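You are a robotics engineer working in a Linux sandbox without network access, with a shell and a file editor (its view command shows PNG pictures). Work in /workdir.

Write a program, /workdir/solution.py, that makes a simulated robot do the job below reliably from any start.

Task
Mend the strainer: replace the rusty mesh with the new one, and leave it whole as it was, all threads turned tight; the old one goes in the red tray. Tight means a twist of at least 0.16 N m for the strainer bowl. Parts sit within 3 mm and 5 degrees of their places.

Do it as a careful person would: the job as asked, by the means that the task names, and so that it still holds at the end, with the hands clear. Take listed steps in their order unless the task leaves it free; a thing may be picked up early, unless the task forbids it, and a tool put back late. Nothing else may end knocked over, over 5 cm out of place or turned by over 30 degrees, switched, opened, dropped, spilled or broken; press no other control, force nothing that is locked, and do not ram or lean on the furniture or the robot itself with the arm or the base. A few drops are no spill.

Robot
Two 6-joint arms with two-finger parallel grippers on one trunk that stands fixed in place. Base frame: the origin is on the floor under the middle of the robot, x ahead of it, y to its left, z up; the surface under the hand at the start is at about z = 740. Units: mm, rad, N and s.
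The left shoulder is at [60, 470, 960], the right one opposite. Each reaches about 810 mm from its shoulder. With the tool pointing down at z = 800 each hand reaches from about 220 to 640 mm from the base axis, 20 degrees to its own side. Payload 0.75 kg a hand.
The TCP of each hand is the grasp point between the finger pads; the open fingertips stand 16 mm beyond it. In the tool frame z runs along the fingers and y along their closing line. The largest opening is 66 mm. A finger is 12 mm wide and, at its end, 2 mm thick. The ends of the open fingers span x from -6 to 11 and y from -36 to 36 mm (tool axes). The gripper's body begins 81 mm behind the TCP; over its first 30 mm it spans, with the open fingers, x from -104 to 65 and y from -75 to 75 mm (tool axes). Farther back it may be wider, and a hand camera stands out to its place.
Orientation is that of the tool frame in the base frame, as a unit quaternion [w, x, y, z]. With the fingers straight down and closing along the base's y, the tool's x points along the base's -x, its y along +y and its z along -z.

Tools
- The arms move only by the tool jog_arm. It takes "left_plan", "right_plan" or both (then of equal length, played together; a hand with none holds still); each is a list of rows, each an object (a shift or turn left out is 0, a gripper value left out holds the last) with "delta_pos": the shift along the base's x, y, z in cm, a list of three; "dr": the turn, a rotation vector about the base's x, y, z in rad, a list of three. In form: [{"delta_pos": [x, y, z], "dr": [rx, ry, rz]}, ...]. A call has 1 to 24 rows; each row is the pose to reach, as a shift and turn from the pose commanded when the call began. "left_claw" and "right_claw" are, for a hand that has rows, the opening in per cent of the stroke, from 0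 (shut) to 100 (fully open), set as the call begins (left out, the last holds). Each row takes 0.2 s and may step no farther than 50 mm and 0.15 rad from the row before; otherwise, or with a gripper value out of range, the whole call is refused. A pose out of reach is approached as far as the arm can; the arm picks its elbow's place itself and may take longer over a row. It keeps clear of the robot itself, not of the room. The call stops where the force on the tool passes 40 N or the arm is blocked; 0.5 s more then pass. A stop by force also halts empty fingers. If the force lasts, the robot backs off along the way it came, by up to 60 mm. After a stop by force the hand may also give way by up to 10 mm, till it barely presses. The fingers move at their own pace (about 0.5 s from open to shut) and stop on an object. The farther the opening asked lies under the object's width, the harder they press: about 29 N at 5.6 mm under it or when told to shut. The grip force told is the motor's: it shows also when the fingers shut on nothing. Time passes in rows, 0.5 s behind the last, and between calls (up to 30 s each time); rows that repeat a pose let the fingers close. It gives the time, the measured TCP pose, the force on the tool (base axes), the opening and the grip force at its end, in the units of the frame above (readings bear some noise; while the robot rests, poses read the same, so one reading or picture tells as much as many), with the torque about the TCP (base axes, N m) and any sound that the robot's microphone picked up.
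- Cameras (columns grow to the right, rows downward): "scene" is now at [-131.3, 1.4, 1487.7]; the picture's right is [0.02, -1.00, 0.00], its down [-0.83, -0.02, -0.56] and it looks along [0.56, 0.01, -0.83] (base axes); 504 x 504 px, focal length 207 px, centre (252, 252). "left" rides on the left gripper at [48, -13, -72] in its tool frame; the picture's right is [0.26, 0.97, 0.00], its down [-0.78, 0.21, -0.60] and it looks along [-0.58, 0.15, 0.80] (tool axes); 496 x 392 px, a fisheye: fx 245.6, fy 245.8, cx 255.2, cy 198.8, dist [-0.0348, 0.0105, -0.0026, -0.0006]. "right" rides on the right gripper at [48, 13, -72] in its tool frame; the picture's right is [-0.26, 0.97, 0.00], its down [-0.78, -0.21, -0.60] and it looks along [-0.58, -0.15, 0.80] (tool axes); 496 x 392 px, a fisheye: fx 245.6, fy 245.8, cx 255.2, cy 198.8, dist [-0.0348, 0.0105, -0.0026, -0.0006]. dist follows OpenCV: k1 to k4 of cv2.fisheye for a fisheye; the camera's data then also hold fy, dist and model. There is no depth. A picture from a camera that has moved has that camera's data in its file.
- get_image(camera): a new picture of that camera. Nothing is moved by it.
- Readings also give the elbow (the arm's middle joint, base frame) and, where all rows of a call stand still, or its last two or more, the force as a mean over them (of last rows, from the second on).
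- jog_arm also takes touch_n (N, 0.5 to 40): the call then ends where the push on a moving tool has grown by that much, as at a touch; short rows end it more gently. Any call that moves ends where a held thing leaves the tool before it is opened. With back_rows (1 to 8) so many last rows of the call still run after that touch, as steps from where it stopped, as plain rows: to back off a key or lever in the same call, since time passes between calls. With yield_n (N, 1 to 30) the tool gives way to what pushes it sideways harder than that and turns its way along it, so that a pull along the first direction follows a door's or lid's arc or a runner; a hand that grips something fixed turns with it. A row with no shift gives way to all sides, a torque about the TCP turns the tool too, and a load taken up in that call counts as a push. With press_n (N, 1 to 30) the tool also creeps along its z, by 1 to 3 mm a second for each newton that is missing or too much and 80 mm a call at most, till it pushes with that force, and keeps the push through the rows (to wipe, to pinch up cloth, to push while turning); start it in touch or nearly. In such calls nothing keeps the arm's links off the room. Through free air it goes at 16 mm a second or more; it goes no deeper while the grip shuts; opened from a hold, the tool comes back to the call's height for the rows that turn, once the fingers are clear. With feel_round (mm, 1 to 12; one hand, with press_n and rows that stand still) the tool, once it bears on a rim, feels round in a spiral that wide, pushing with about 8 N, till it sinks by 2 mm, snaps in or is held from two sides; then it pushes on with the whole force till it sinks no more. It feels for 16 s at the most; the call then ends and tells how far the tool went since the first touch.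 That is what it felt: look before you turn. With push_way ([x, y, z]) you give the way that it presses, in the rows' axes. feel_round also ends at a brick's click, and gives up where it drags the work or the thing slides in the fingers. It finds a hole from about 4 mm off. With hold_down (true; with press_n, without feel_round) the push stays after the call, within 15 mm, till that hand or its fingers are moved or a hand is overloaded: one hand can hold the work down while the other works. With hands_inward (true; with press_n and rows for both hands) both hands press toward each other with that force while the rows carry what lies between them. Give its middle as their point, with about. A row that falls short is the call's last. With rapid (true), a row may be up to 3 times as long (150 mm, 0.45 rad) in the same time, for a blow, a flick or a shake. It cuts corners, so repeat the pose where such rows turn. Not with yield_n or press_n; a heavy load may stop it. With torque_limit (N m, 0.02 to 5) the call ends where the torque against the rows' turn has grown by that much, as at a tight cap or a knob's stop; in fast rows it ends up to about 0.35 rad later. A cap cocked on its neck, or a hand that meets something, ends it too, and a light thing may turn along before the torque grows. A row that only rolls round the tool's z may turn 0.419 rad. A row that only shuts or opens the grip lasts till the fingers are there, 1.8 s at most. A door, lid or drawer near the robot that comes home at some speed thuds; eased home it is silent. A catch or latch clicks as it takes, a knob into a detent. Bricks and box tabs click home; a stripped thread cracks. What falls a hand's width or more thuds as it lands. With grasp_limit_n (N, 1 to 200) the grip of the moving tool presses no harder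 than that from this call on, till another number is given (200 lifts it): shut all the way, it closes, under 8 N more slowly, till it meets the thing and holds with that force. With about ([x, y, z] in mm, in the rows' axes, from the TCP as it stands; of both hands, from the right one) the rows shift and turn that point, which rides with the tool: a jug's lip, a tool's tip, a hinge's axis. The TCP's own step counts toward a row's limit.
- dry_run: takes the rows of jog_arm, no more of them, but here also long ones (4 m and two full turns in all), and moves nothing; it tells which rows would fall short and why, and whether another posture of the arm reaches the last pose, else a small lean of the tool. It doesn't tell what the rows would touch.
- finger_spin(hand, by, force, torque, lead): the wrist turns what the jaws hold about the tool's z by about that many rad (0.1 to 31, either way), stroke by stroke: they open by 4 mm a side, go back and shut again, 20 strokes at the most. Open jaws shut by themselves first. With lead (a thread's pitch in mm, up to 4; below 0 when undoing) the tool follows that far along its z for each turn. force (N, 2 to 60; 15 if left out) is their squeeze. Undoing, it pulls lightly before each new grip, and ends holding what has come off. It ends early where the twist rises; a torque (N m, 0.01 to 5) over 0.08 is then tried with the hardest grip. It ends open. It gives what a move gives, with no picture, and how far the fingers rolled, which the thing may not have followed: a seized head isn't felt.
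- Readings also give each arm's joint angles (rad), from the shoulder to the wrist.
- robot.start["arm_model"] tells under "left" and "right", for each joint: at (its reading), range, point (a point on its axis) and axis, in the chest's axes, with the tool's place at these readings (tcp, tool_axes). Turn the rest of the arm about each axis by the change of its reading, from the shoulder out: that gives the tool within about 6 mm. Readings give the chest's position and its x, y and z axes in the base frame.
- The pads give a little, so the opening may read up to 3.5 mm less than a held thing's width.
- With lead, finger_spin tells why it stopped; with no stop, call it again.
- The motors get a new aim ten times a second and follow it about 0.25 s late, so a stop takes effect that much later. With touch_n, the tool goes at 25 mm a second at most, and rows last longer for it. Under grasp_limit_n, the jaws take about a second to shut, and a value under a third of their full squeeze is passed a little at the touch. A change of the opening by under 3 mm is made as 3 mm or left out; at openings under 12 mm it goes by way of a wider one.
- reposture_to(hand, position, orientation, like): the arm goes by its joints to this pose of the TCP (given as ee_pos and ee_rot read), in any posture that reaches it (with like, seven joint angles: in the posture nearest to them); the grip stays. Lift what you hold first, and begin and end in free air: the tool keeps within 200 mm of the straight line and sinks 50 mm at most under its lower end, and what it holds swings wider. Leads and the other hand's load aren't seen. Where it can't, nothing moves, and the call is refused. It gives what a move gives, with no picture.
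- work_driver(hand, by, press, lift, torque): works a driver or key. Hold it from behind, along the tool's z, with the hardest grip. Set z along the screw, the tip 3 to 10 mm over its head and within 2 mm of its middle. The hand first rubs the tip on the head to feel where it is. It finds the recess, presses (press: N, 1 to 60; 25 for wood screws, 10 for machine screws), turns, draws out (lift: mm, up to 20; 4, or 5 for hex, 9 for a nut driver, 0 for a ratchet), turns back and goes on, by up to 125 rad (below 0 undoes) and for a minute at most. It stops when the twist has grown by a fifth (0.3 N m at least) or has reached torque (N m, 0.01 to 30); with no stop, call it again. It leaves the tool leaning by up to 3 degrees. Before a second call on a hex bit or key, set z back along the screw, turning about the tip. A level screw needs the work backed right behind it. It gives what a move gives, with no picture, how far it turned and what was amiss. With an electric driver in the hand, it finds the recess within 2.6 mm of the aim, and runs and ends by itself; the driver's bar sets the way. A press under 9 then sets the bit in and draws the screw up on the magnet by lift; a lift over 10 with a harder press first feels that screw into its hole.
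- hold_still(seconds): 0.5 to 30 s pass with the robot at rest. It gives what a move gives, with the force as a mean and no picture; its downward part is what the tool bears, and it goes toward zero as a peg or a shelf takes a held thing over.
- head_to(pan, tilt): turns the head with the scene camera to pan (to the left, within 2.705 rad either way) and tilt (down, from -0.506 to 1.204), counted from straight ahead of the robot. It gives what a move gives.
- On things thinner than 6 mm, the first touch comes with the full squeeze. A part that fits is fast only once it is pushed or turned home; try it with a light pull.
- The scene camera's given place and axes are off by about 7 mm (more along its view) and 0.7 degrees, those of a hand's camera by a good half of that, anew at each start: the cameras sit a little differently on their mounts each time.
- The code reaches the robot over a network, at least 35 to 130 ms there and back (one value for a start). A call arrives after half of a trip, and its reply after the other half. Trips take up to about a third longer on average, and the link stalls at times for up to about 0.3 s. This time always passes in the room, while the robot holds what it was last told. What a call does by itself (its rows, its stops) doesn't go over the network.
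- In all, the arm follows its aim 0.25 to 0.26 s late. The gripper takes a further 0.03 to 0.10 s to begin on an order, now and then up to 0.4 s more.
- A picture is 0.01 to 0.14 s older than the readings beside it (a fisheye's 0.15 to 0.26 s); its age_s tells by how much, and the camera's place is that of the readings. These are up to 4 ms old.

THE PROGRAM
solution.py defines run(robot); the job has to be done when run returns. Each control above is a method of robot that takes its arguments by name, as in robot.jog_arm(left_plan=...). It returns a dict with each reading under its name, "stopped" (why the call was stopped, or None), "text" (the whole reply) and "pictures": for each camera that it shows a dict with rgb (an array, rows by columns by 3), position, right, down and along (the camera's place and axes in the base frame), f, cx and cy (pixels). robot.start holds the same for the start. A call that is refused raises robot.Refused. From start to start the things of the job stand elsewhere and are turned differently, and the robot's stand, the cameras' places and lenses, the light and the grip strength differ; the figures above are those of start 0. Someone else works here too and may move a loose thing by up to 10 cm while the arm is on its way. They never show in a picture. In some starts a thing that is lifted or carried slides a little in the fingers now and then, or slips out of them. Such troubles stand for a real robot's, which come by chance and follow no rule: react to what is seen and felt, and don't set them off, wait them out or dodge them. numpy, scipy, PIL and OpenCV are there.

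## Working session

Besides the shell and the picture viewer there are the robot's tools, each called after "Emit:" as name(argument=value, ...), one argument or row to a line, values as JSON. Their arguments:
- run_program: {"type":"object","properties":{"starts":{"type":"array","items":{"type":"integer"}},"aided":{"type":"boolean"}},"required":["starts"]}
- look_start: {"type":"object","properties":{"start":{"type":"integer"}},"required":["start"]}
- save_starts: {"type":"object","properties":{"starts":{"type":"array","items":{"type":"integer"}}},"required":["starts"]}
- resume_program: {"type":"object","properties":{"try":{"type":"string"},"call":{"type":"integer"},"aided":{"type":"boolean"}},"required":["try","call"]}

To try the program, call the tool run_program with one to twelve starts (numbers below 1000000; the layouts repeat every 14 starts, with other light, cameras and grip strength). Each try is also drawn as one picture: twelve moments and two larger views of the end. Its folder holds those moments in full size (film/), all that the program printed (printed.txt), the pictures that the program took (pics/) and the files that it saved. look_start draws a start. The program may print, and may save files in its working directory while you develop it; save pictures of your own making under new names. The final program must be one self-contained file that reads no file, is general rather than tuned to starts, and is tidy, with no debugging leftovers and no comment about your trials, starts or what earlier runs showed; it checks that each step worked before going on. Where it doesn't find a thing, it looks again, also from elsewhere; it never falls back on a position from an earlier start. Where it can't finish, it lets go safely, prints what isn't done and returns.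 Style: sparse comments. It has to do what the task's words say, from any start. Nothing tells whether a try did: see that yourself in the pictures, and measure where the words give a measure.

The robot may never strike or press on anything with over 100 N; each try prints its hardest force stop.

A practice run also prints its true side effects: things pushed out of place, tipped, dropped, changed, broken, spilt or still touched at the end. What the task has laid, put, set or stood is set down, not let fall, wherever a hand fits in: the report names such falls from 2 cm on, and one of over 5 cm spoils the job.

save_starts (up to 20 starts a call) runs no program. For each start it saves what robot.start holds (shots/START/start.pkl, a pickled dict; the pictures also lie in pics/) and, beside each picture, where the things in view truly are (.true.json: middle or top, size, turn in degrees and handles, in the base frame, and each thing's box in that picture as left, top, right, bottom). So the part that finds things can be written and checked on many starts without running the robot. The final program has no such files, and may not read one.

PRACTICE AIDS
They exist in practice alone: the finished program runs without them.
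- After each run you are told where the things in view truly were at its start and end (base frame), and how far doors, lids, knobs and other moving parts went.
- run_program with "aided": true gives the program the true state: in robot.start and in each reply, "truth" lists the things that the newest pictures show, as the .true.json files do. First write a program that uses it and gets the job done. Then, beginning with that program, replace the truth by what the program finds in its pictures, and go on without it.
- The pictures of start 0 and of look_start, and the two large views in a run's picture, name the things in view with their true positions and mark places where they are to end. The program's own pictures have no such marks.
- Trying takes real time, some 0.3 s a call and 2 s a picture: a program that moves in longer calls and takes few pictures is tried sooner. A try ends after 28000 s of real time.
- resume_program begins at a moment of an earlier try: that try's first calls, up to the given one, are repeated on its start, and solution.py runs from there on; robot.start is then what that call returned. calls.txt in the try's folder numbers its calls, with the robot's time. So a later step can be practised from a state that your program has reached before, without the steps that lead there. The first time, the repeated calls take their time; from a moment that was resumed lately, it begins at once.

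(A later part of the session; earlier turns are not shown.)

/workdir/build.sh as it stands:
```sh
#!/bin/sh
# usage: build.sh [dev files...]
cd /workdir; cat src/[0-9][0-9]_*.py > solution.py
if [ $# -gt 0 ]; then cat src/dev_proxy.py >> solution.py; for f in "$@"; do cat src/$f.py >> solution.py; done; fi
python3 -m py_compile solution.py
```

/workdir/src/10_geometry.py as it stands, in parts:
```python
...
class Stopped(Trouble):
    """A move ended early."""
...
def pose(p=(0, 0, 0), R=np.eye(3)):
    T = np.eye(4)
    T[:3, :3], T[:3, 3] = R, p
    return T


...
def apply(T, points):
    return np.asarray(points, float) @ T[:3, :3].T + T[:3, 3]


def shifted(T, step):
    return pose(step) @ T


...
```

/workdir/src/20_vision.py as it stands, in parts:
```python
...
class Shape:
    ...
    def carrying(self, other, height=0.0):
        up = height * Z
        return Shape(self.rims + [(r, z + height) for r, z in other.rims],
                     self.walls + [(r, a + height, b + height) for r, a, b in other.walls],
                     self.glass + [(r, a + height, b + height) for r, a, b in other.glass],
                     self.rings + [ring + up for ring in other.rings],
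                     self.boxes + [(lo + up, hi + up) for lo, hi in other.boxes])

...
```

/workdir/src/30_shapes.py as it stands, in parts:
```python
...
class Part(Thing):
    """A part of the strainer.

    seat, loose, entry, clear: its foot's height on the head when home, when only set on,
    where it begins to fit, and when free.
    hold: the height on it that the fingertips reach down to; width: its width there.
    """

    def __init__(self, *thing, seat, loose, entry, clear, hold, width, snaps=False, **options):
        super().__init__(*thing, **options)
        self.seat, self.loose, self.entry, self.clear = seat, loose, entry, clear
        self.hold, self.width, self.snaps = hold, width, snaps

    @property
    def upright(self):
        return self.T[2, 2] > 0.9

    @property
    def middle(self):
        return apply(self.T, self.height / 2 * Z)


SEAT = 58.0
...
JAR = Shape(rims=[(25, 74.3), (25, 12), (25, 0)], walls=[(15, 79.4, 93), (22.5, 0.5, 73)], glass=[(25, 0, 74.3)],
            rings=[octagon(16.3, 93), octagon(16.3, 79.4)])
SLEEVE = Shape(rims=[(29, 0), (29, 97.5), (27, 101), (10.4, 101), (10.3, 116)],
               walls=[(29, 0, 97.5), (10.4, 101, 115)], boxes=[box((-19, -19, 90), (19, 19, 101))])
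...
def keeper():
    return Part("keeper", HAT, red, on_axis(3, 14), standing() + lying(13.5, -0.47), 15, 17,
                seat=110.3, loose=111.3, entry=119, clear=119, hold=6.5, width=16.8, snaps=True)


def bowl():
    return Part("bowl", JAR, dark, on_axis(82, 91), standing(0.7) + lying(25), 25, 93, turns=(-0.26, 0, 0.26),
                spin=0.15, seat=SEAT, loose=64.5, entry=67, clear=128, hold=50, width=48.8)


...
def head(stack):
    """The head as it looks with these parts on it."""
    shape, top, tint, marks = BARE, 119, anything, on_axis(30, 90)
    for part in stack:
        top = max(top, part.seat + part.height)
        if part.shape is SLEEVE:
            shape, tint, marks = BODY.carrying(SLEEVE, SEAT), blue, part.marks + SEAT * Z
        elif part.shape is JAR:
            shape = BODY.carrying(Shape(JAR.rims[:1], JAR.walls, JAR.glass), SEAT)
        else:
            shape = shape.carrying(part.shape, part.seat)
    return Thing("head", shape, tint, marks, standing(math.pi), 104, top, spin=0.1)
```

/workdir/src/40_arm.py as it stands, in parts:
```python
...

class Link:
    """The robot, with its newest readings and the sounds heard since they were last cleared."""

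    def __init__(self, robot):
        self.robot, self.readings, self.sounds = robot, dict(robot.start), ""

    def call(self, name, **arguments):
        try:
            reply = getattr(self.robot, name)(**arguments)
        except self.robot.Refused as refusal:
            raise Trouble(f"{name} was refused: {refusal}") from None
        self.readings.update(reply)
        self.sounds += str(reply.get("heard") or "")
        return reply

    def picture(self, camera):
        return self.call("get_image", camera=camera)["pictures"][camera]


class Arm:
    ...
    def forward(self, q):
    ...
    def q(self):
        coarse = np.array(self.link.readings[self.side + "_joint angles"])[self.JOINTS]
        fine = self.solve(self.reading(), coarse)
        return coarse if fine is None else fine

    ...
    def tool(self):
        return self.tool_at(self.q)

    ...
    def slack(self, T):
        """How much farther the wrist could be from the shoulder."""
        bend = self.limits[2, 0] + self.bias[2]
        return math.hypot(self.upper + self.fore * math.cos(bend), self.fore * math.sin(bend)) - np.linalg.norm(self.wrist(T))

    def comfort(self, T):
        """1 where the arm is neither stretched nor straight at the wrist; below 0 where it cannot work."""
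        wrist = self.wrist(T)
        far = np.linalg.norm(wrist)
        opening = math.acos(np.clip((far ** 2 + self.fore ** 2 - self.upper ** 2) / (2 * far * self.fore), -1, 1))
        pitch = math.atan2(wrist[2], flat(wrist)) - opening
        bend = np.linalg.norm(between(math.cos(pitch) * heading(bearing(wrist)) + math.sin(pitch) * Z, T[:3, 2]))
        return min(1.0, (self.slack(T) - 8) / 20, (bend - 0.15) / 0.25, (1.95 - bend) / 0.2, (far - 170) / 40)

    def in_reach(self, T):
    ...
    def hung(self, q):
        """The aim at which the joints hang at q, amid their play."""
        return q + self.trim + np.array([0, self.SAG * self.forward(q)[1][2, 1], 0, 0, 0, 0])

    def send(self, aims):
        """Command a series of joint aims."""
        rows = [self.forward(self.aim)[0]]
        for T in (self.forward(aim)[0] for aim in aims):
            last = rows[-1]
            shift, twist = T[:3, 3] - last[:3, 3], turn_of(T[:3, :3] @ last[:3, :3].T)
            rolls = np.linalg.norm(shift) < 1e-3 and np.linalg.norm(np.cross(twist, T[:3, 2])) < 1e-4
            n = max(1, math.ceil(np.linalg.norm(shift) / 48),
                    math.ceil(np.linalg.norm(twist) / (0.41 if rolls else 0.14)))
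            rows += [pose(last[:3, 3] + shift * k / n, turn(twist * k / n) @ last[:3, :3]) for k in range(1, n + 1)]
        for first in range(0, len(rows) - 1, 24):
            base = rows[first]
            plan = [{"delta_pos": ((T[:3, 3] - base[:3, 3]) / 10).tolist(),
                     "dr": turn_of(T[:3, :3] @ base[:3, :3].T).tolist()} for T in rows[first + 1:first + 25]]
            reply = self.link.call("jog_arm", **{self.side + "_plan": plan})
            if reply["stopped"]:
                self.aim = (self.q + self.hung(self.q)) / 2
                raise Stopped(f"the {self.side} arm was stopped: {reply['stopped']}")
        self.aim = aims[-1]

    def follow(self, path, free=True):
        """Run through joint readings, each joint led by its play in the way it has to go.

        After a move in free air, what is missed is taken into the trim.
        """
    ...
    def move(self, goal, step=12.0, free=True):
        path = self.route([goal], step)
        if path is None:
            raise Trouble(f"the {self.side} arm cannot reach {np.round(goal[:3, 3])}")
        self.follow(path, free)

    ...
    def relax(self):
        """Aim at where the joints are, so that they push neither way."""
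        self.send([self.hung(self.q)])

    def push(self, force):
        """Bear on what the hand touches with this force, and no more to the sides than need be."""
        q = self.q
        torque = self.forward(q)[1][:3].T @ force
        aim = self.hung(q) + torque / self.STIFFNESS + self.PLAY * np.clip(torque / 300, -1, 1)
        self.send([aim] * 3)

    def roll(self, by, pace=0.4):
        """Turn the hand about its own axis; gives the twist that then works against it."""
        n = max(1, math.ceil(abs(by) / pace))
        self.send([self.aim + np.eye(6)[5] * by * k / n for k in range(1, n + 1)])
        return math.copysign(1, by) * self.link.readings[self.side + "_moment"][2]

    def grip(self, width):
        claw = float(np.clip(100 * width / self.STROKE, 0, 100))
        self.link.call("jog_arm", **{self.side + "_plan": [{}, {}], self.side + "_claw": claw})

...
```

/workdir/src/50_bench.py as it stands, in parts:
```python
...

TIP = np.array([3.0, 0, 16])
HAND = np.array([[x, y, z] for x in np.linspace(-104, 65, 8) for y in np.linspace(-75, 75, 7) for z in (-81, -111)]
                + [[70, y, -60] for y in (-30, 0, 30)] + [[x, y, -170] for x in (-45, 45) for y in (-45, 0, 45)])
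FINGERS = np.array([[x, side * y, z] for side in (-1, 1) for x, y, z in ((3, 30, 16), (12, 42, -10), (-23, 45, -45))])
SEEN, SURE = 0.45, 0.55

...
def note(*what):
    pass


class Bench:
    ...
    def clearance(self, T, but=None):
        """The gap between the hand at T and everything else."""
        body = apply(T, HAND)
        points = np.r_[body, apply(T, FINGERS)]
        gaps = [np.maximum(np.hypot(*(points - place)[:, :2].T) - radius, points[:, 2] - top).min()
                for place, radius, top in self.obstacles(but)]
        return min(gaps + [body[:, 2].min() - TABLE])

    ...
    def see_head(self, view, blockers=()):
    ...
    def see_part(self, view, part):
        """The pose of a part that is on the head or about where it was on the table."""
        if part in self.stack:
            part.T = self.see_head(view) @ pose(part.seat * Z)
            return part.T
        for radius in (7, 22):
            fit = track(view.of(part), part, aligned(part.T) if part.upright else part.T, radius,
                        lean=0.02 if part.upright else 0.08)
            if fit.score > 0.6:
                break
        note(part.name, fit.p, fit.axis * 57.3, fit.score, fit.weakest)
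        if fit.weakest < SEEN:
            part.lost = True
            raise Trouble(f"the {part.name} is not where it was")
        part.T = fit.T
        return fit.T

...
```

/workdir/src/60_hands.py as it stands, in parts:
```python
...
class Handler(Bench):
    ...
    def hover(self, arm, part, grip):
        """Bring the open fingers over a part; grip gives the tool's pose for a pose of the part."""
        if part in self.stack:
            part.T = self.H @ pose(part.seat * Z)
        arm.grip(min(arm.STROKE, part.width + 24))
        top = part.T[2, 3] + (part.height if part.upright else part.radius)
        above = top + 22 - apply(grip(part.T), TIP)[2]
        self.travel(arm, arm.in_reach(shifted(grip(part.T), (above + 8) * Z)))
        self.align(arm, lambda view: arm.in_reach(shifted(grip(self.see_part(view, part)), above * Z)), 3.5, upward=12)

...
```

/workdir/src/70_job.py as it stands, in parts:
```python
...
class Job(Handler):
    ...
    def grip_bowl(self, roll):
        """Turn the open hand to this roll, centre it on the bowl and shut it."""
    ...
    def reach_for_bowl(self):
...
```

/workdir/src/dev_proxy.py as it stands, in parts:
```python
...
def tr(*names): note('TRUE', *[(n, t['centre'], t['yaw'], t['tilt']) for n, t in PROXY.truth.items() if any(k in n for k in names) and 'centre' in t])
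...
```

```bash
cd /workdir && python3 - <<'E'
p='src/50_bench.py'; s=open(p).read()
a=s.index("TIP = np"); b=s.index("SEEN, SURE")
consts=s[a:b]; s=s[:a]+s[b:]
open(p,'w').write(s)
p='src/40_arm.py'; s=open(p).read()
s=s.replace("class Link:",consts+"\n\nclass Link:")
s=s.replace('''"""1 where the arm is neither stretched nor straight at the wrist; below 0 where it cannot work."""''','''"""1 where the arm is not stretched, straight at the wrist or at its own stand; below 0 where it cannot work."""''')
s=s.replace("""        return min(1.0, (self.slack(T) - 8) / 20, (bend - 0.15) / 0.25, (1.95 - bend) / 0.2, (far - 170) / 40)
""","""        body = apply(T, HAND)
        ahead = (body[:, 0] - np.interp(body[:, 2], [825, 865], [168, 140])).min()
        return min(1.0, (self.slack(T) - 8) / 20, (bend - 0.15) / 0.25, (1.95 - bend) / 0.2, (far - 170) / 40, ahead / 20)
""")
s=s.replace('''    def send(self, aims):
        """Command a series of joint aims."""''','''    def send(self, aims, **options):
        """Command a series of joint aims."""''')
s=s.replace('''**{self.side + "_plan": plan})
''','''**{self.side + "_plan": plan}, **options)
''')
s=s.replace('''stopped: {reply['stopped']}")
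''','''stopped: {reply['stopped']}")
            if "out of reach" in reply["text"]:
                self.aim = self.hung(self.q)
                if np.linalg.norm((self.forward(self.aim)[0] - rows[-1])[:3, 3]) > 20:
                    raise Stopped(f"the {self.side} arm fell short")
                return
''')
open(p,'w').write(s)
p='src/30_shapes.py'; s=open(p).read()
s=s.replace("    hold: the height on it","    level: that height now, while it is on the head.\n    hold: the height on it")
s=s.replace("        self.hold, self.width, self.snaps = hold, width, snaps","        self.level, self.hold, self.width, self.snaps = seat, hold, width, snaps")
s=s.replace("hold=6.5, width=16.8","hold=8.5, width=16.8")
s=s.replace("part.seat + part.height","part.level + part.height").replace("BODY.carrying(SLEEVE, SEAT), blue, part.marks + SEAT * Z","BODY.carrying(SLEEVE, part.level), blue, part.marks + SEAT * Z").replace("JAR.walls, JAR.glass), SEAT)","JAR.walls, JAR.glass), part.level)").replace("shape.carrying(part.shape, part.seat)","shape.carrying(part.shape, part.level)")
open(p,'w').write(s)
p='src/50_bench.py'; s=open(p).read()
s=s.replace("self.see_head(view) @ pose(part.seat * Z)","self.see_head(view) @ pose(part.level * Z)")
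open(p,'w').write(s)
p='src/60_hands.py'; s=open(p).read()
s=s.replace("part.T = self.H @ pose(part.seat * Z)","part.T = self.H @ pose(part.level * Z)")
open(p,'w').write(s)
E
cat > src/x1.py <<'E'
RESUME=('025_start0',139)
def body(job):
    a=job.right; a.aim=a.hung(a.q); job.stack=[job.old,job.keeper,job.bowl]; job.bowl.level=64.5
    def st(t): note(t,a.tool[:3,3],a.q[5],a.width); tr('head','bowl')
    def undo(n=4):
        for k in range(n):
            tw=a.roll(-.05,.05); note('undo',tw)
            if tw>.4: break
        st('after undo'); a.relax()
    job.reach_for_bowl(); job.grip_bowl(0); st('gripped')
    undo(6)
    G=a.tool; a.move(shifted(G,6*Z),3,free=False); st('lifted'); a.move(G,3,free=False); st('lowered')
    undo(6)
    a.move(shifted(G,8*Z),3,free=False); st('lifted'); a.relax(); a.grip(66); st('dropped'); a.move(G,3); job.grip_bowl(0); st('gripped')
    a.push(-4*Z); undo(6)
    a.push(4*Z); st('pulling'); undo(6)
    a.move(G,3,free=False); a.push(-3*Z); note('on',a.roll(.3,.1)); st('turned on .3'); undo(12)
    a.move(shifted(G,6*Z),3,free=False); st('lifted'); a.move(G,3,free=False); st('lowered')
    a.push(-3*Z); note('on',a.roll(1.,.1)); st('turned on 1'); note(a.roll(-.8,.1)); undo(12)
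    a.move(shifted(G,6*Z),3,free=False); st('lifted'); a.move(G,3,free=False); st('lowered')
E
./build.sh x1
```

```text
(no output)
```

Emit:
resume_program(
  try="025_start0",
  call=139,
  aided=true,
)

```text
start 0: the program ran to its end; ended at 296 s after 79 calls; force stops 0; side effects: wf bowl is still touched; picture: runs/027_start0/film.png
truly, at the start (base frame, mm): strainer head middle [438.0, -96.0, 799.0], turned -75.0 degrees; new mesh middle [422.0, 277.0, 774.0], turned 112.0 degrees; strainer cover middle [438.0, -96.0, 856.0], turned -75.0 degrees; scrap top [426.0, -339.0, 744.0], turned -69.0 degrees; strainer board middle [460.0, 268.0, 744.0], turned -100.0 degrees; red tray middle [426.0, -339.0, 755.0], turned -69.0 degrees
truly, at the end (base frame, mm): strainer head middle [438.0, -97.0, 799.0], turned -75.0 degrees; new mesh middle [353.0, 45.0, 766.0], turned 84.0 degrees; mesh keeper middle [438.0, -97.0, 859.0], turned -75.0 degrees; strainer bowl middle [437.0, -96.0, 851.0], turned 129.0 degrees; strainer cover middle [573.0, -247.0, 798.0], turned -96.0 degrees; rusty mesh middle [437.0, -97.0, 824.0], turned -75.0 degrees; scrap top [426.0, -339.0, 744.0], turned -69.0 degrees; red tray middle [426.0, -339.0, 755.0], turned -69.0 degrees; strainer board middle [460.0, 268.0, 744.0], turned -100.0 degrees; leaflet middle [798.0, -93.0, 873.0], turned -78.0 degrees; purple towel middle [661.0, 519.0, 768.0], its own corners [[627.0, 558.0, 775.0], [599.0, 487.0, 803.0], [750.0, 463.0, 786.0], [752.0, 583.0, 757.0]], 19% lying open; green linen box middle [660.0, 520.0, 775.0], turned -90.0 degrees
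```

```bash
cd /workdir && grep -v -E '\] (head|align)' runs/027_start0/notes.txt | sed -E 's/^\[[0-9]+ [0-9]+s\] //; s/strainer //g' | awk '/^undo/{printf "%s ", $2; next} /^TRUE/{print; next} {printf "%s | ", $0}' | cut -c1-220
```

```text
gripped [ 434.4 -107.2  865.2] -0.00452 48.6 | TRUE (head (438.0 -96 799.0) -75 0) (bowl (438.0 -96 851.0) 127.0 0)
0.13 0.46 after undo [ 434.3 -107.4  865.1] -0.0479 48.4 | TRUE (head (438.0 -96 799.0) -75 0) (bowl (438.0 -96 851.0) 129.0 0)
lifted [ 433.7 -107.8  869.5] -0.0501 48.4 | TRUE (head (438.0 -96 799.0) -75 0) (bowl (438.0 -96 855.0) 129.0 0)
lowered [ 433.9 -107.6  865.6] -0.0501 48.4 | TRUE (head (438.0 -96 799.0) -75 0) (bowl (438.0 -96 851.0) 129.0 1)
0.02 0.03 0.03 0.1 0.04 -0.01 after undo [ 434.1 -107.2  865.2] -0.346 48.4 | TRUE (head (438.0 -96 799.0) -75 0) (bowl (438.0 -96 851.0) 146.0 0)
lifted [ 433.9 -108.3  868. ] -0.0501 48.4 | TRUE (head (438.0 -96 799.0) -75 0) (bowl (438.0 -97 854.0) 129.0 1)
dropped [ 434.  -108.2  868.1] -0.0501 66 | TRUE (head (438.0 -96 799.0) -75 0) (bowl (438.0 -96 851.0) 128.0 0)
gripped [ 434.9 -106.8  865.3] -0.00235 48.8 | TRUE (head (438.0 -96 799.0) -75 0) (bowl (438.0 -96 851.0) 128.0 0)
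0.46 after undo [ 434.9 -106.9  865.4] -0.00432 48.8 | TRUE (head (438.0 -96 799.0) -75 0) (bowl (438.0 -96 851.0) 128.0 0)
pulling [ 436.4 -104.8  870.9] 0.000447 48.8 | TRUE (head (438.0 -97 799.0) -75 0) (bowl (440.0 -94 856.0) 128.0 0)
0.01 0.02 -0.01 -0.04 -0 -0.01 after undo [ 436.8 -104.   870.1] -0.304 48.8 | TRUE (head (438.0 -97 799.0) -75 0) (bowl (440.0 -93 856.0) 145.0 1)
on 0.05 | turned on .3 [ 434.4 -107.4  865.3] 0.244 48.8 | TRUE (head (438.0 -97 799.0) -75 0) (bowl (438.0 -97 851.0) 114.0 0)
0.14 0.05 0.1 0.03 0.06 0.03 0.04 0.02 0.05 0.06 0.03 0.03 after undo [ 433.8 -107.5  865.3] -0.346 48.8 | TRUE (head (438.0 -97 799.0) -75 0) (bowl (437.0 -97 851.0) 147.0 0)
lifted [ 434.2 -108.   869.8] -0.0481 48.8 | TRUE (head (438.0 -97 799.0) -75 0) (bowl (437.0 -97 855.0) 131.0 1)
lowered [ 434.  -107.3  866.5] -0.0411 48.8 | TRUE (head (438.0 -97 799.0) -75 0) (bowl (437.0 -96 852.0) 130.0 0)
on 0.05 | turned on 1 [ 434.5 -107.7  865.1] 0.959 48.8 | TRUE (head (438.0 -97 799.0) -75 0) (bowl (438.0 -97 850.0) 73 0)
0.05 | 0.04 0.05 0.08 0.03 0.06 0.02 0.02 0.05 0.04 -0.03 0.06 0.07 after undo [ 434.4 -107.8  865.3] -0.43 48.8 | TRUE (head (438.0 -97 799.0) -75 0) (bowl (438.0 -97 851.0) 152.0 0)
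lifted [ 433.8 -107.7  865.7] -0.0531 48.6 | TRUE (head (438.0 -97 799.0) -75 0) (bowl (437.0 -97 851.0) 129.0 0)
lowered [ 434.1 -107.3  866.1] -0.0487 48.6 | TRUE (head (438.0 -97 799.0) -75 0) (bowl (437.0 -96 851.0) 129.0 1)
```

```bash
cd /workdir && wc -l src/*.py && cat build.sh
```

```text
   80 src/10_geometry.py
  440 src/20_vision.py
  118 src/30_shapes.py
  262 src/40_arm.py
  236 src/50_bench.py
  180 src/60_hands.py
  325 src/70_job.py
   61 src/dev_base.py
   80 src/dev_proxy.py
    1 src/none.py
   20 src/x1.py
 1803 total
#!/bin/sh
# usage: build.sh [dev files...]
cd /workdir; cat src/[0-9][0-9]_*.py > solution.py
if [ $# -gt 0 ]; then cat src/dev_proxy.py >> solution.py; for f in "$@"; do cat src/$f.py >> solution.py; done; fi
python3 -m py_compile solution.py
```

```bash
cd /workdir && cat src/70_job.py
```

```text
# ---------------------------------------------------------------- the job

THREAD = 6 * math.pi
ROLL = 2.8
TIGHT = 0.5


class Job(Handler):
    def __init__(self, robot):
        super().__init__(robot)
        self.screwed = THREAD

    def see_both(self, view):
        """The held part's pose in the head's frame."""
        part = self.right.held
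        P = self.see_held(self.right, view)
        rel = inverse(self.see_head(view, [] if part in self.stack else [(part.shape, P)])) @ P
        O = turn((bearing(self.H[:3, 0]) - self.right.outward(self.H[:3, 3])) * Z)
        note("rel", part.name, O @ rel[:3, 3], (O @ rel[:3, 2])[:2] * 57.3)
        return rel

    def foot_height(self):
        return apply(inverse(self.H) @ self.right.tool, self.right.grasp[:3, 3])[2]

    def lift_clear(self, part):
        """Draw the held part straight up along the head's axis."""
        arm = self.right
        for height in (part.entry + 4, part.clear + 15):
            if self.foot_height() < height - 3:
                rel = inverse(self.H) @ arm.tool @ arm.grasp
                G = shifted(arm.tool, self.H[:3, :3] @ (height * Z - apply(rel, part.hold * Z) + part.hold * Z))
                arm.move(arm.in_reach(G), 8, free=False)

    def take_off(self, part):
        arm = self.right
        self.see_both(self.pick_upright(arm, part, self.best_tilt(arm, part, *self.head_places(part), liked=0.25)[0]))
        G, start = arm.tool, self.foot_height()
        for effort in range(1, 11 if part.snaps else 4):
            if part.snaps:
                arm.push((2.5 * effort + 1) * Z)
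            else:
                arm.move(shifted(G, (4 * effort + 4) * Z), 3, free=False)
            note("pull", effort, self.foot_height() - start)
            if self.foot_height() > start + 5:
                break
        self.stack.remove(part)
        if self.see_both(arm.look())[2, 3] < part.loose + 2.5:
            self.stack.append(part)
            raise Trouble(f"the {part.name} does not come off")
        self.lift_clear(part)

    def remove(self, part):
        if part in self.stack:
            self.take_off(part)
            self.park(self.right)

    def grip_bowl(self, roll):
        """Turn the open hand to this roll, centre it on the bowl and shut it."""
        arm = self.right

        def centred(view):
            R = aligned(arm.tool, -Z)[:3, :3]
            return arm.in_reach(pose(apply(self.see_head(view), (SEAT + 60) * Z), R))

        arm.grip(arm.STROKE)
        arm.roll(roll - arm.q[5])
        self.align(arm, centred, 1.5, np.zeros(3), upward=7)
        arm.relax()
        arm.grip(0)
        if not arm.spans(self.bowl):
            raise Trouble("the fingers missed the bowl")

    def reach_for_bowl(self):
        arm = self.right

        def grip(T):
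            point = apply(T, 60 * Z)
            return arm.in_reach(pose(point, attitude(arm.outward(point))))

        self.hover(arm, self.bowl, grip)
        arm.move(grip(self.bowl.T))

    def leave_bowl(self):
        self.right.relax()
        self.right.grip(self.right.STROKE)
        self.right.roll(-self.right.q[5])
        self.rise(self.right, 75)

    def unscrew(self):
        arm = self.right
        self.reach_for_bowl()
        for stroke in range(4):
            self.grip_bowl(ROLL)
            if stroke == 0:
                note("loosen", arm.roll(-0.4, 0.05))
            twist = arm.roll(-ROLL - arm.q[5], 0.3)
            note("stroke", twist, arm.tool[:3, 3])
            if twist > 0.25:
                raise Trouble("the bowl does not turn freely")
        self.screwed = 0.0
        self.leave_bowl()

    def remove_bowl(self):
        if self.bowl in self.stack:
            self.unscrew()
            self.remove(self.bowl)

    def in_tray(self, part):
        return part in self.loose_parts() and np.all(np.abs(apply(inverse(self.tray.T), part.middle)) < [55, 45, 45])

    def discard(self):
        arm, part = self.right, self.old
        if self.in_tray(part):
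            return
        if part in self.stack:
            self.take_off(part)
        else:
            self.take_up(part)
        self.travel(arm, self.holding_at(arm, at_height(self.tray.T[:3, 3], TABLE + 55)))
        view = arm.look()
        self.see_tray(view, [(part.shape, self.see_held(arm, view))])
        self.set_down(arm, at_height(self.tray.T[:3, 3], TABLE + 4))
        if not self.in_tray(part):
            raise Trouble("the rusty mesh is not in the tray")

    def take_up(self, part):
        self.make_handy(part)
        self.pick_upright(self.right, part, self.best_tilt(self.right, part, part.T[:3, 3], *self.head_places(part))[0])
        self.rise(self.right, 30)

    def hold_over(self, height, tolerance, aside=np.zeros(3)):
        """Bring the held part's foot onto the head's axis at this height."""
        arm = self.right

        def goal(view=None):
            if view:
                self.see_both(view)
            return self.holding_at(arm, apply(self.H, height * Z) + aside, self.H[:3, 2])

        arm.move(goal())
        self.align(arm, goal, tolerance, arm.grasp[:3, 3])

    def ease_on(self, part, aside):
        """Lower the part in small steps, keeping the fingers over the axis; True once it is on its guide."""
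        arm, stuck = self.right, 0
        while stuck < 3:
            rel = inverse(self.H) @ arm.tool @ arm.grasp
            height = rel[2, 3]
            step = at_height(-apply(rel, min(part.hold + 4, 12) * Z), min(height, part.entry) - 3 - height)
            arm.move(shifted(arm.tool, self.H[:3, :3] @ step + aside), 3, free=False)
            rel = self.see_both(arm.look())
            if rel[2, 3] < max(part.loose + 1.7, part.entry - 6) and flat(rel[:3, 2]) < 0.12:
                return True
            stuck += rel[2, 3] > min(height, part.entry) - 1.2
        return False

    def put_on(self, part):
        arm = self.right
        self.take_up(part)
        self.travel(arm, self.holding_at(arm, apply(self.H, (part.clear + 20) * Z)))
        self.hold_over(part.clear + 12, 2.5)
        for swing in (None, None, math.pi, 0, math.pi / 2, -math.pi / 2):
            aside = np.zeros(3) if swing is None else 1.5 * heading(arm.outward(self.H[:3, 3]) + swing)
            self.hold_over(part.entry + 5, 1.3, aside)
            if self.ease_on(part, aside):
                break
        else:
            raise Trouble(f"the {part.name} does not go on")
        for _ in range(3):
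            rel = inverse(self.H) @ arm.tool @ arm.grasp
            step = at_height(-apply(rel, part.hold * Z), part.loose - 2.5 - rel[2, 3])
            arm.move(shifted(arm.tool, self.H[:3, :3] @ step), 6, free=False)
            if self.see_both(arm.look())[2, 3] < part.loose + 2:
                self.stack.append(part)
                return
        raise Trouble(f"the {part.name} does not go down to its seat")

    def press_home(self, part):
        """Press the gripped part harder and harder until it snaps in; else try it with a light pull."""
        arm = self.right
        self.link.sounds = ""
        for force in np.arange(5, 31, 2.5):
            arm.push(-force * Z)
            note("press", force, self.foot_height())
            if "snap" in self.link.sounds:
                return
        home = self.foot_height()
        arm.push(4 * Z)
        if self.foot_height() > home + 2.5:
            arm.push(-2 * Z)
            raise Trouble(f"the {part.name} does not snap in")

    def fit(self, part):
        arm = self.right
        if part not in self.stack:
            self.put_on(part)
        elif part.snaps:
            self.pick_upright(arm, part, self.best_tilt(arm, part, *self.head_places(part))[0])
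        if part.snaps:
            self.press_home(part)
        if arm.held:
            self.release(arm)
        self.see_head(arm.look())

    def screw_stroke(self):
        """Turn the bowl on by one stroke, the slower the nearer the thread's end; True once it is tight."""
        arm, twist, firm = self.right, 0.0, 0.0
        self.grip_bowl(-ROLL)
        arm.push(-3 * Z)
        while arm.q[5] < ROLL - (0 if twist > 0.15 else 0.1):
            before = arm.q[5]
            step = 0.03 if twist > 0.15 else 0.12 if self.screwed > THREAD - 1.8 else 0.9
            twist = arm.roll(min(step, ROLL + 0.05 - before), 0.3)
            self.screwed += arm.q[5] - before
            firm = firm + step if twist > 0.15 else 0.0
            note("screw", self.screwed, twist, arm.aim[5] - arm.q[5] - arm.trim[5])
            if twist > TIGHT or firm > 0.8 and twist > 0.25:
                return True
        return False

    def fit_bowl(self):
        if self.bowl not in self.stack:
            self.screwed = 0.0
            self.fit(self.bowl)
        self.reach_for_bowl()
        tight = False
        while not tight and self.screwed < THREAD + 8:
            tight = self.screw_stroke()
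        self.leave_bowl()
        if not tight or self.screwed < THREAD - 3:
            self.remove_bowl()
            raise Trouble("the bowl did not take the thread")

    def finish(self):
        self.see_head(self.look_down(self.H[:3, 3], 90, 200))
        self.see_part(self.look_down(self.old.middle, 50, 110), self.old)
        self.discard()
        for arm in self.arms:
            self.rest(arm)

    def free_hands(self):
        """Leave both hands empty and up, with what they held set down."""
        for arm in self.arms:
            part = arm.held
            if part and not arm.spans(part):
                part.T, part.lost, arm.held = arm.tool @ arm.grasp, True, None
            elif part in self.stack:
                self.release(arm)
            elif part:
                if flat(arm.tool[:3, 3] - self.H[:3, 3]) < 50:
                    self.lift_clear(part)
                self.park(arm)
            if apply(arm.tool, TIP)[2] < TABLE + 200:
                arm.grip(arm.STROKE)
                self.rise(arm, TABLE + 200 - apply(arm.tool, TIP)[2])

    def lies_seated(self, part):
        """Whether a part that slipped over the head has dropped onto its seat."""
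        if part.T is None or flat(part.middle - self.H[:3, 3]) > 50:
            return False
        view = self.look_down(self.H[:3, 3], 70, 190)
        T = self.see_head(view, [(part.shape, self.H @ pose(part.loose * Z))]) @ pose(part.loose * Z)
        fit = track(view, part, T, 3, lean=0.03)
        note("seated", fit.p - T[:3, 3], fit.score, fit.weakest)
        return fit.weakest > SURE and np.linalg.norm(fit.p - T[:3, 3]) < 8

    def recover(self):
        """Free the hands and find again whatever has moved."""
        self.free_hands()
        if not self.surveyed:
            self.survey()
        for part in self.parts:
            if part.lost and part not in self.stack:
                if self.lies_seated(part):
                    self.stack.append(part)
                else:
                    self.locate(part)
            part.lost = False

    def attempt(self, name, step):
        for retry in range(5):
            try:
                if retry:
                    self.recover()
                step()
                return True
            except Trouble as trouble:
                print(f"While {name}: {trouble}.")
        return False

    def give_up(self):
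        try:
            self.free_hands()
            for arm in self.arms:
                self.rest(arm)
        except Trouble as trouble:
            print(f"While letting go: {trouble}.")

    def steps(self):
        return [("finding the strainer", self.survey),
                ("sighting it with the left hand", lambda: self.calibrate(self.left)),
                ("sighting it with the right hand", lambda: self.calibrate(self.right)),
                ("fetching the new mesh", lambda: self.make_handy(self.new)),
                ("taking off the cover", lambda: self.remove(self.cover)),
                ("taking off the bowl", self.remove_bowl),
                ("taking off the keeper", lambda: self.remove(self.keeper)),
                ("putting the rusty mesh in the tray", self.discard),
                ("putting on the new mesh", lambda: self.fit(self.new)),
                ("pressing on the keeper", lambda: self.fit(self.keeper)),
                ("screwing on the bowl", self.fit_bowl),
                ("pressing on the cover", lambda: self.fit(self.cover)),
                ("checking the work", self.finish)]


def run(robot):
    job = Job(robot)
    steps = job.steps()
    for k, (name, step) in enumerate(steps):
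        if not job.attempt(name, step):
            job.give_up()
            print("Not done:", "; ".join(name for name, _ in steps[k:]) + ".")
            return
    print("The strainer is mended.")
```

```bash
cd /workdir && cat src/60_hands.py
```

```text
# ---------------------------------------------------------------- picking and placing

class Handler(Bench):
    """Picking parts up, standing them upright and setting them down."""

    def grip_pose(self, arm, part, T, tilt):
        point = apply(T, part.hold * Z)
        return hand_pose(point, arm.outward(point), tilt, T[:3, 2])

    def best_tilt(self, arm, part, *places, liked=0.3):
        """The hand's tilt with which the arm works best at all these places of the part's foot, and how well."""
        def comfort(tilt):
            return min(arm.comfort(self.grip_pose(arm, part, pose(place), tilt)) for place in places)
        tilt = max(np.arange(0, 0.76, 0.05), key=lambda tilt: comfort(tilt) - 0.6 * abs(tilt - liked))
        return tilt, comfort(tilt)

    def head_places(self, part):
        return [apply(self.H, z * Z) for z in (part.seat, part.clear + 15)]

    def handiness(self, part, place):
        """How well the right hand can take the part from there to the head: above 0 if at all."""
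        tilt, comfort = self.best_tilt(self.right, part, place, *self.head_places(part))
        gap = self.clearance(self.grip_pose(self.right, part, pose(place), tilt), part)
        return min(comfort - 0.2, (gap - 8) / 20, (0.6 - tilt) / 0.3)

    def places(self, part, arm):
        """Bare places for a part, in the arm's reach and well apart from the others; the handy ones first."""
        points = self.ground.points[::4, ::4].reshape(-1, 3)
        room, depth = (grid[::4, ::4].ravel() for grid in (self.ground.room, self.ground.depth))

        def distance(p):
            return np.hypot(*(points - p)[:, :2].T)

        room = np.min([room] + [distance(place) - radius for place, radius, _ in self.obstacles(part)], 0) - part.radius
        fit = (room > 22) & (depth > 85) & (distance(arm.shoulder) < 680) & (distance(arm.shoulder) > 260)
        for other in self.loose_parts(part):
            fit &= distance(other.middle) > 85 + part.radius + other.radius
        cost = distance(self.H[:3, 3]) - 4 * np.minimum(room, 60) + 3 * np.maximum(distance(self.right.shoulder) - 590, 0)
        best = [k for k in np.argsort(cost) if fit[k]][:120]
        handy = {k: self.handiness(part, points[k]) for k in best}
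        return [points[k] for k in sorted(best, key=lambda k: cost[k] - 300 * min(handy[k], 0.8) + 1e3 * (handy[k] < 0.2))]

    def align(self, arm, goal, tolerance, point=TIP, tries=3, upward=2.5):
        """Look and move until the hand is at the pose that goal makes of a picture."""
        for k in range(tries + 1):
            G = goal(arm.look())
            miss = arm.miss(G, point)
            twist = np.linalg.norm(turn_of(G[:3, :3] @ arm.tool[:3, :3].T))
            note("align", miss, twist * 57.3)
            if flat(miss) < tolerance and abs(miss[2]) < max(upward, tolerance) and twist < 0.02 * tolerance or k == tries:
                return G
            if flat(miss) > 25:
                self.travel(arm, G)
            else:
                arm.move(G)

    def hover(self, arm, part, grip):
        """Bring the open fingers over a part; grip gives the tool's pose for a pose of the part."""
        if part in self.stack:
            part.T = self.H @ pose(part.level * Z)
        arm.grip(min(arm.STROKE, part.width + 24))
        top = part.T[2, 3] + (part.height if part.upright else part.radius)
        above = top + 22 - apply(grip(part.T), TIP)[2]
        self.travel(arm, arm.in_reach(shifted(grip(part.T), (above + 8) * Z)))
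        self.align(arm, lambda view: arm.in_reach(shifted(grip(self.see_part(view, part)), above * Z)), 3.5, upward=12)

    def pick(self, arm, part, grip):
        self.hover(arm, part, grip)
        arm.move(grip(part.T))
        self.align(arm, lambda view: grip(self.see_part(view, part)), 1.2, upward=1.5, tries=4)
        arm.relax()
        arm.grip(0)
        note("gripped", arm.width)
        if not arm.spans(part):
            raise Trouble(f"the fingers missed the {part.name}")
        arm.held, arm.grasp = part, inverse(arm.tool) @ part.T
        view = arm.look()
        self.see_held(arm, view)
        return view

    def pick_upright(self, arm, part, tilt):
        return self.pick(arm, part, lambda T: self.grip_pose(arm, part, T, tilt))

    def rise(self, arm, by, free=True):
        arm.move(arm.in_reach(shifted(arm.tool, by * Z)), 15, free)

    def release(self, arm):
        part = arm.held
        part.T = arm.tool @ arm.grasp
        arm.relax()
        arm.grip(min(arm.STROKE, part.width + 20))
        arm.held = None
        self.rise(arm, part.T[2, 3] + part.height + 22 - apply(arm.tool, TIP)[2])

    def holding_at(self, arm, place, axis=Z, swing=0.0):
        """The tool's pose that has the held part stand at place, the hand swung that far from facing outward."""
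        G = aligned(arm.tool @ arm.grasp, axis) @ inverse(arm.grasp)
        R = turn(wrap(arm.outward(place) + swing - facing(G)) * axis) @ G[:3, :3]
        R = turn(max(0, math.acos(-R[2, 2]) - 0.85) * R[:, 1]) @ R
        return pose(place - R @ arm.grasp[:3, 3], R)

    def set_down(self, arm, place, swing=0.0):
        part = arm.held
        self.travel(arm, self.holding_at(arm, place + 25 * Z, swing=swing))
        self.see_held(arm, arm.look())
        G = self.holding_at(arm, place, swing=swing)
        G = shifted(G, part.radius * flat((G @ arm.grasp)[:3, 2]) * Z)
        arm.move(shifted(G, 10 * Z))
        for depth in np.arange(0, 25, 3):
            arm.move(shifted(G, -depth * Z), 3, free=False)
            lag = -arm.miss(shifted(G, -depth * Z), arm.grasp[:3, 3])[2]
            note("down", depth, lag)
            if lag > 2.5:
                break
        else:
            raise Trouble(f"the {part.name} did not touch down")
        self.release(arm)
        part.T = aligned(part.T)
        self.see_part(arm.look(), part)

    def park(self, arm):
        """Stand the held part on a bare place."""
        part = arm.held
        places = self.places(part, arm)
        for swing in (0, 0.7, -0.7, 1.2, -1.2):
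            for place in places:
                G = self.holding_at(arm, place, swing=swing)
                if (min(arm.comfort(shifted(G, up * Z)) for up in (0, 70)) > 0.3 and self.clearance(G, part) > 12
                        and self.way(arm, G)):
                    note("park", place, swing)
                    return self.set_down(arm, place, swing)
        raise Trouble(f"there is no room to put the {part.name} down")

    def erect(self, part):
        """Take a lying part with the hand leaning over its top, and stand it up."""
        def grip(T):
            along = heading(bearing(T[:3, 2]))
            point = apply(T, (part.hold + 4) * Z) - 5 * along
            return hand_pose(at_height(point, max(point[2] - 7, TABLE + 4)), bearing(along), -0.6)

        ways = [part.T] + [part.T @ pose(part.height * Z, turn(math.pi * X))] * (part.shape is TUBE)
        options = [(min(arm.comfort(grip(T)), self.clearance(grip(T), part) / 10)
                    - 0.2 * abs(wrap(bearing(T[:3, 2]) - arm.outward(part.middle))), arm, T)
                   for T in ways for arm in self.arms if self.way(arm, grip(T))]
        if not options:
            raise Trouble(f"neither hand can get at the lying {part.name}")
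        _, arm, part.T = max(options, key=lambda option: option[0])
        self.pick(arm, part, grip)
        self.rise(arm, 40)
        self.park(arm)

    def bring_near(self, part):
        """Carry a standing part to where the right hand can use it."""
        here, options = part.T[:3, 3], []
        for arm in self.arms:
            for place in self.places(part, arm)[:12] if flat(here - arm.shoulder) < 740 else []:
                tilt, comfort = self.best_tilt(arm, part, here, here + 70 * Z, place)
                gap = self.clearance(self.grip_pose(arm, part, part.T, tilt), part)
                options.append((min(comfort, gap / 10), arm, tilt))
        score, arm, tilt = max(options, key=lambda option: option[0], default=(0, None, 0))
        note("bring", score, arm and arm.side, tilt)
        if score <= 0:
            raise Trouble(f"neither hand can get at the {part.name}")
        self.pick_upright(arm, part, tilt)
        self.rise(arm, 30)
        self.park(arm)

    def make_handy(self, part):
        if part.T is None:
            self.locate(part)
        for _ in range(4):
            if not part.upright:
                self.erect(part)
            elif self.handiness(part, part.T[:3, 3]) < 0:
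                self.bring_near(part)
            else:
                return
        raise Trouble(f"the {part.name} cannot be brought within the right hand's reach")
```

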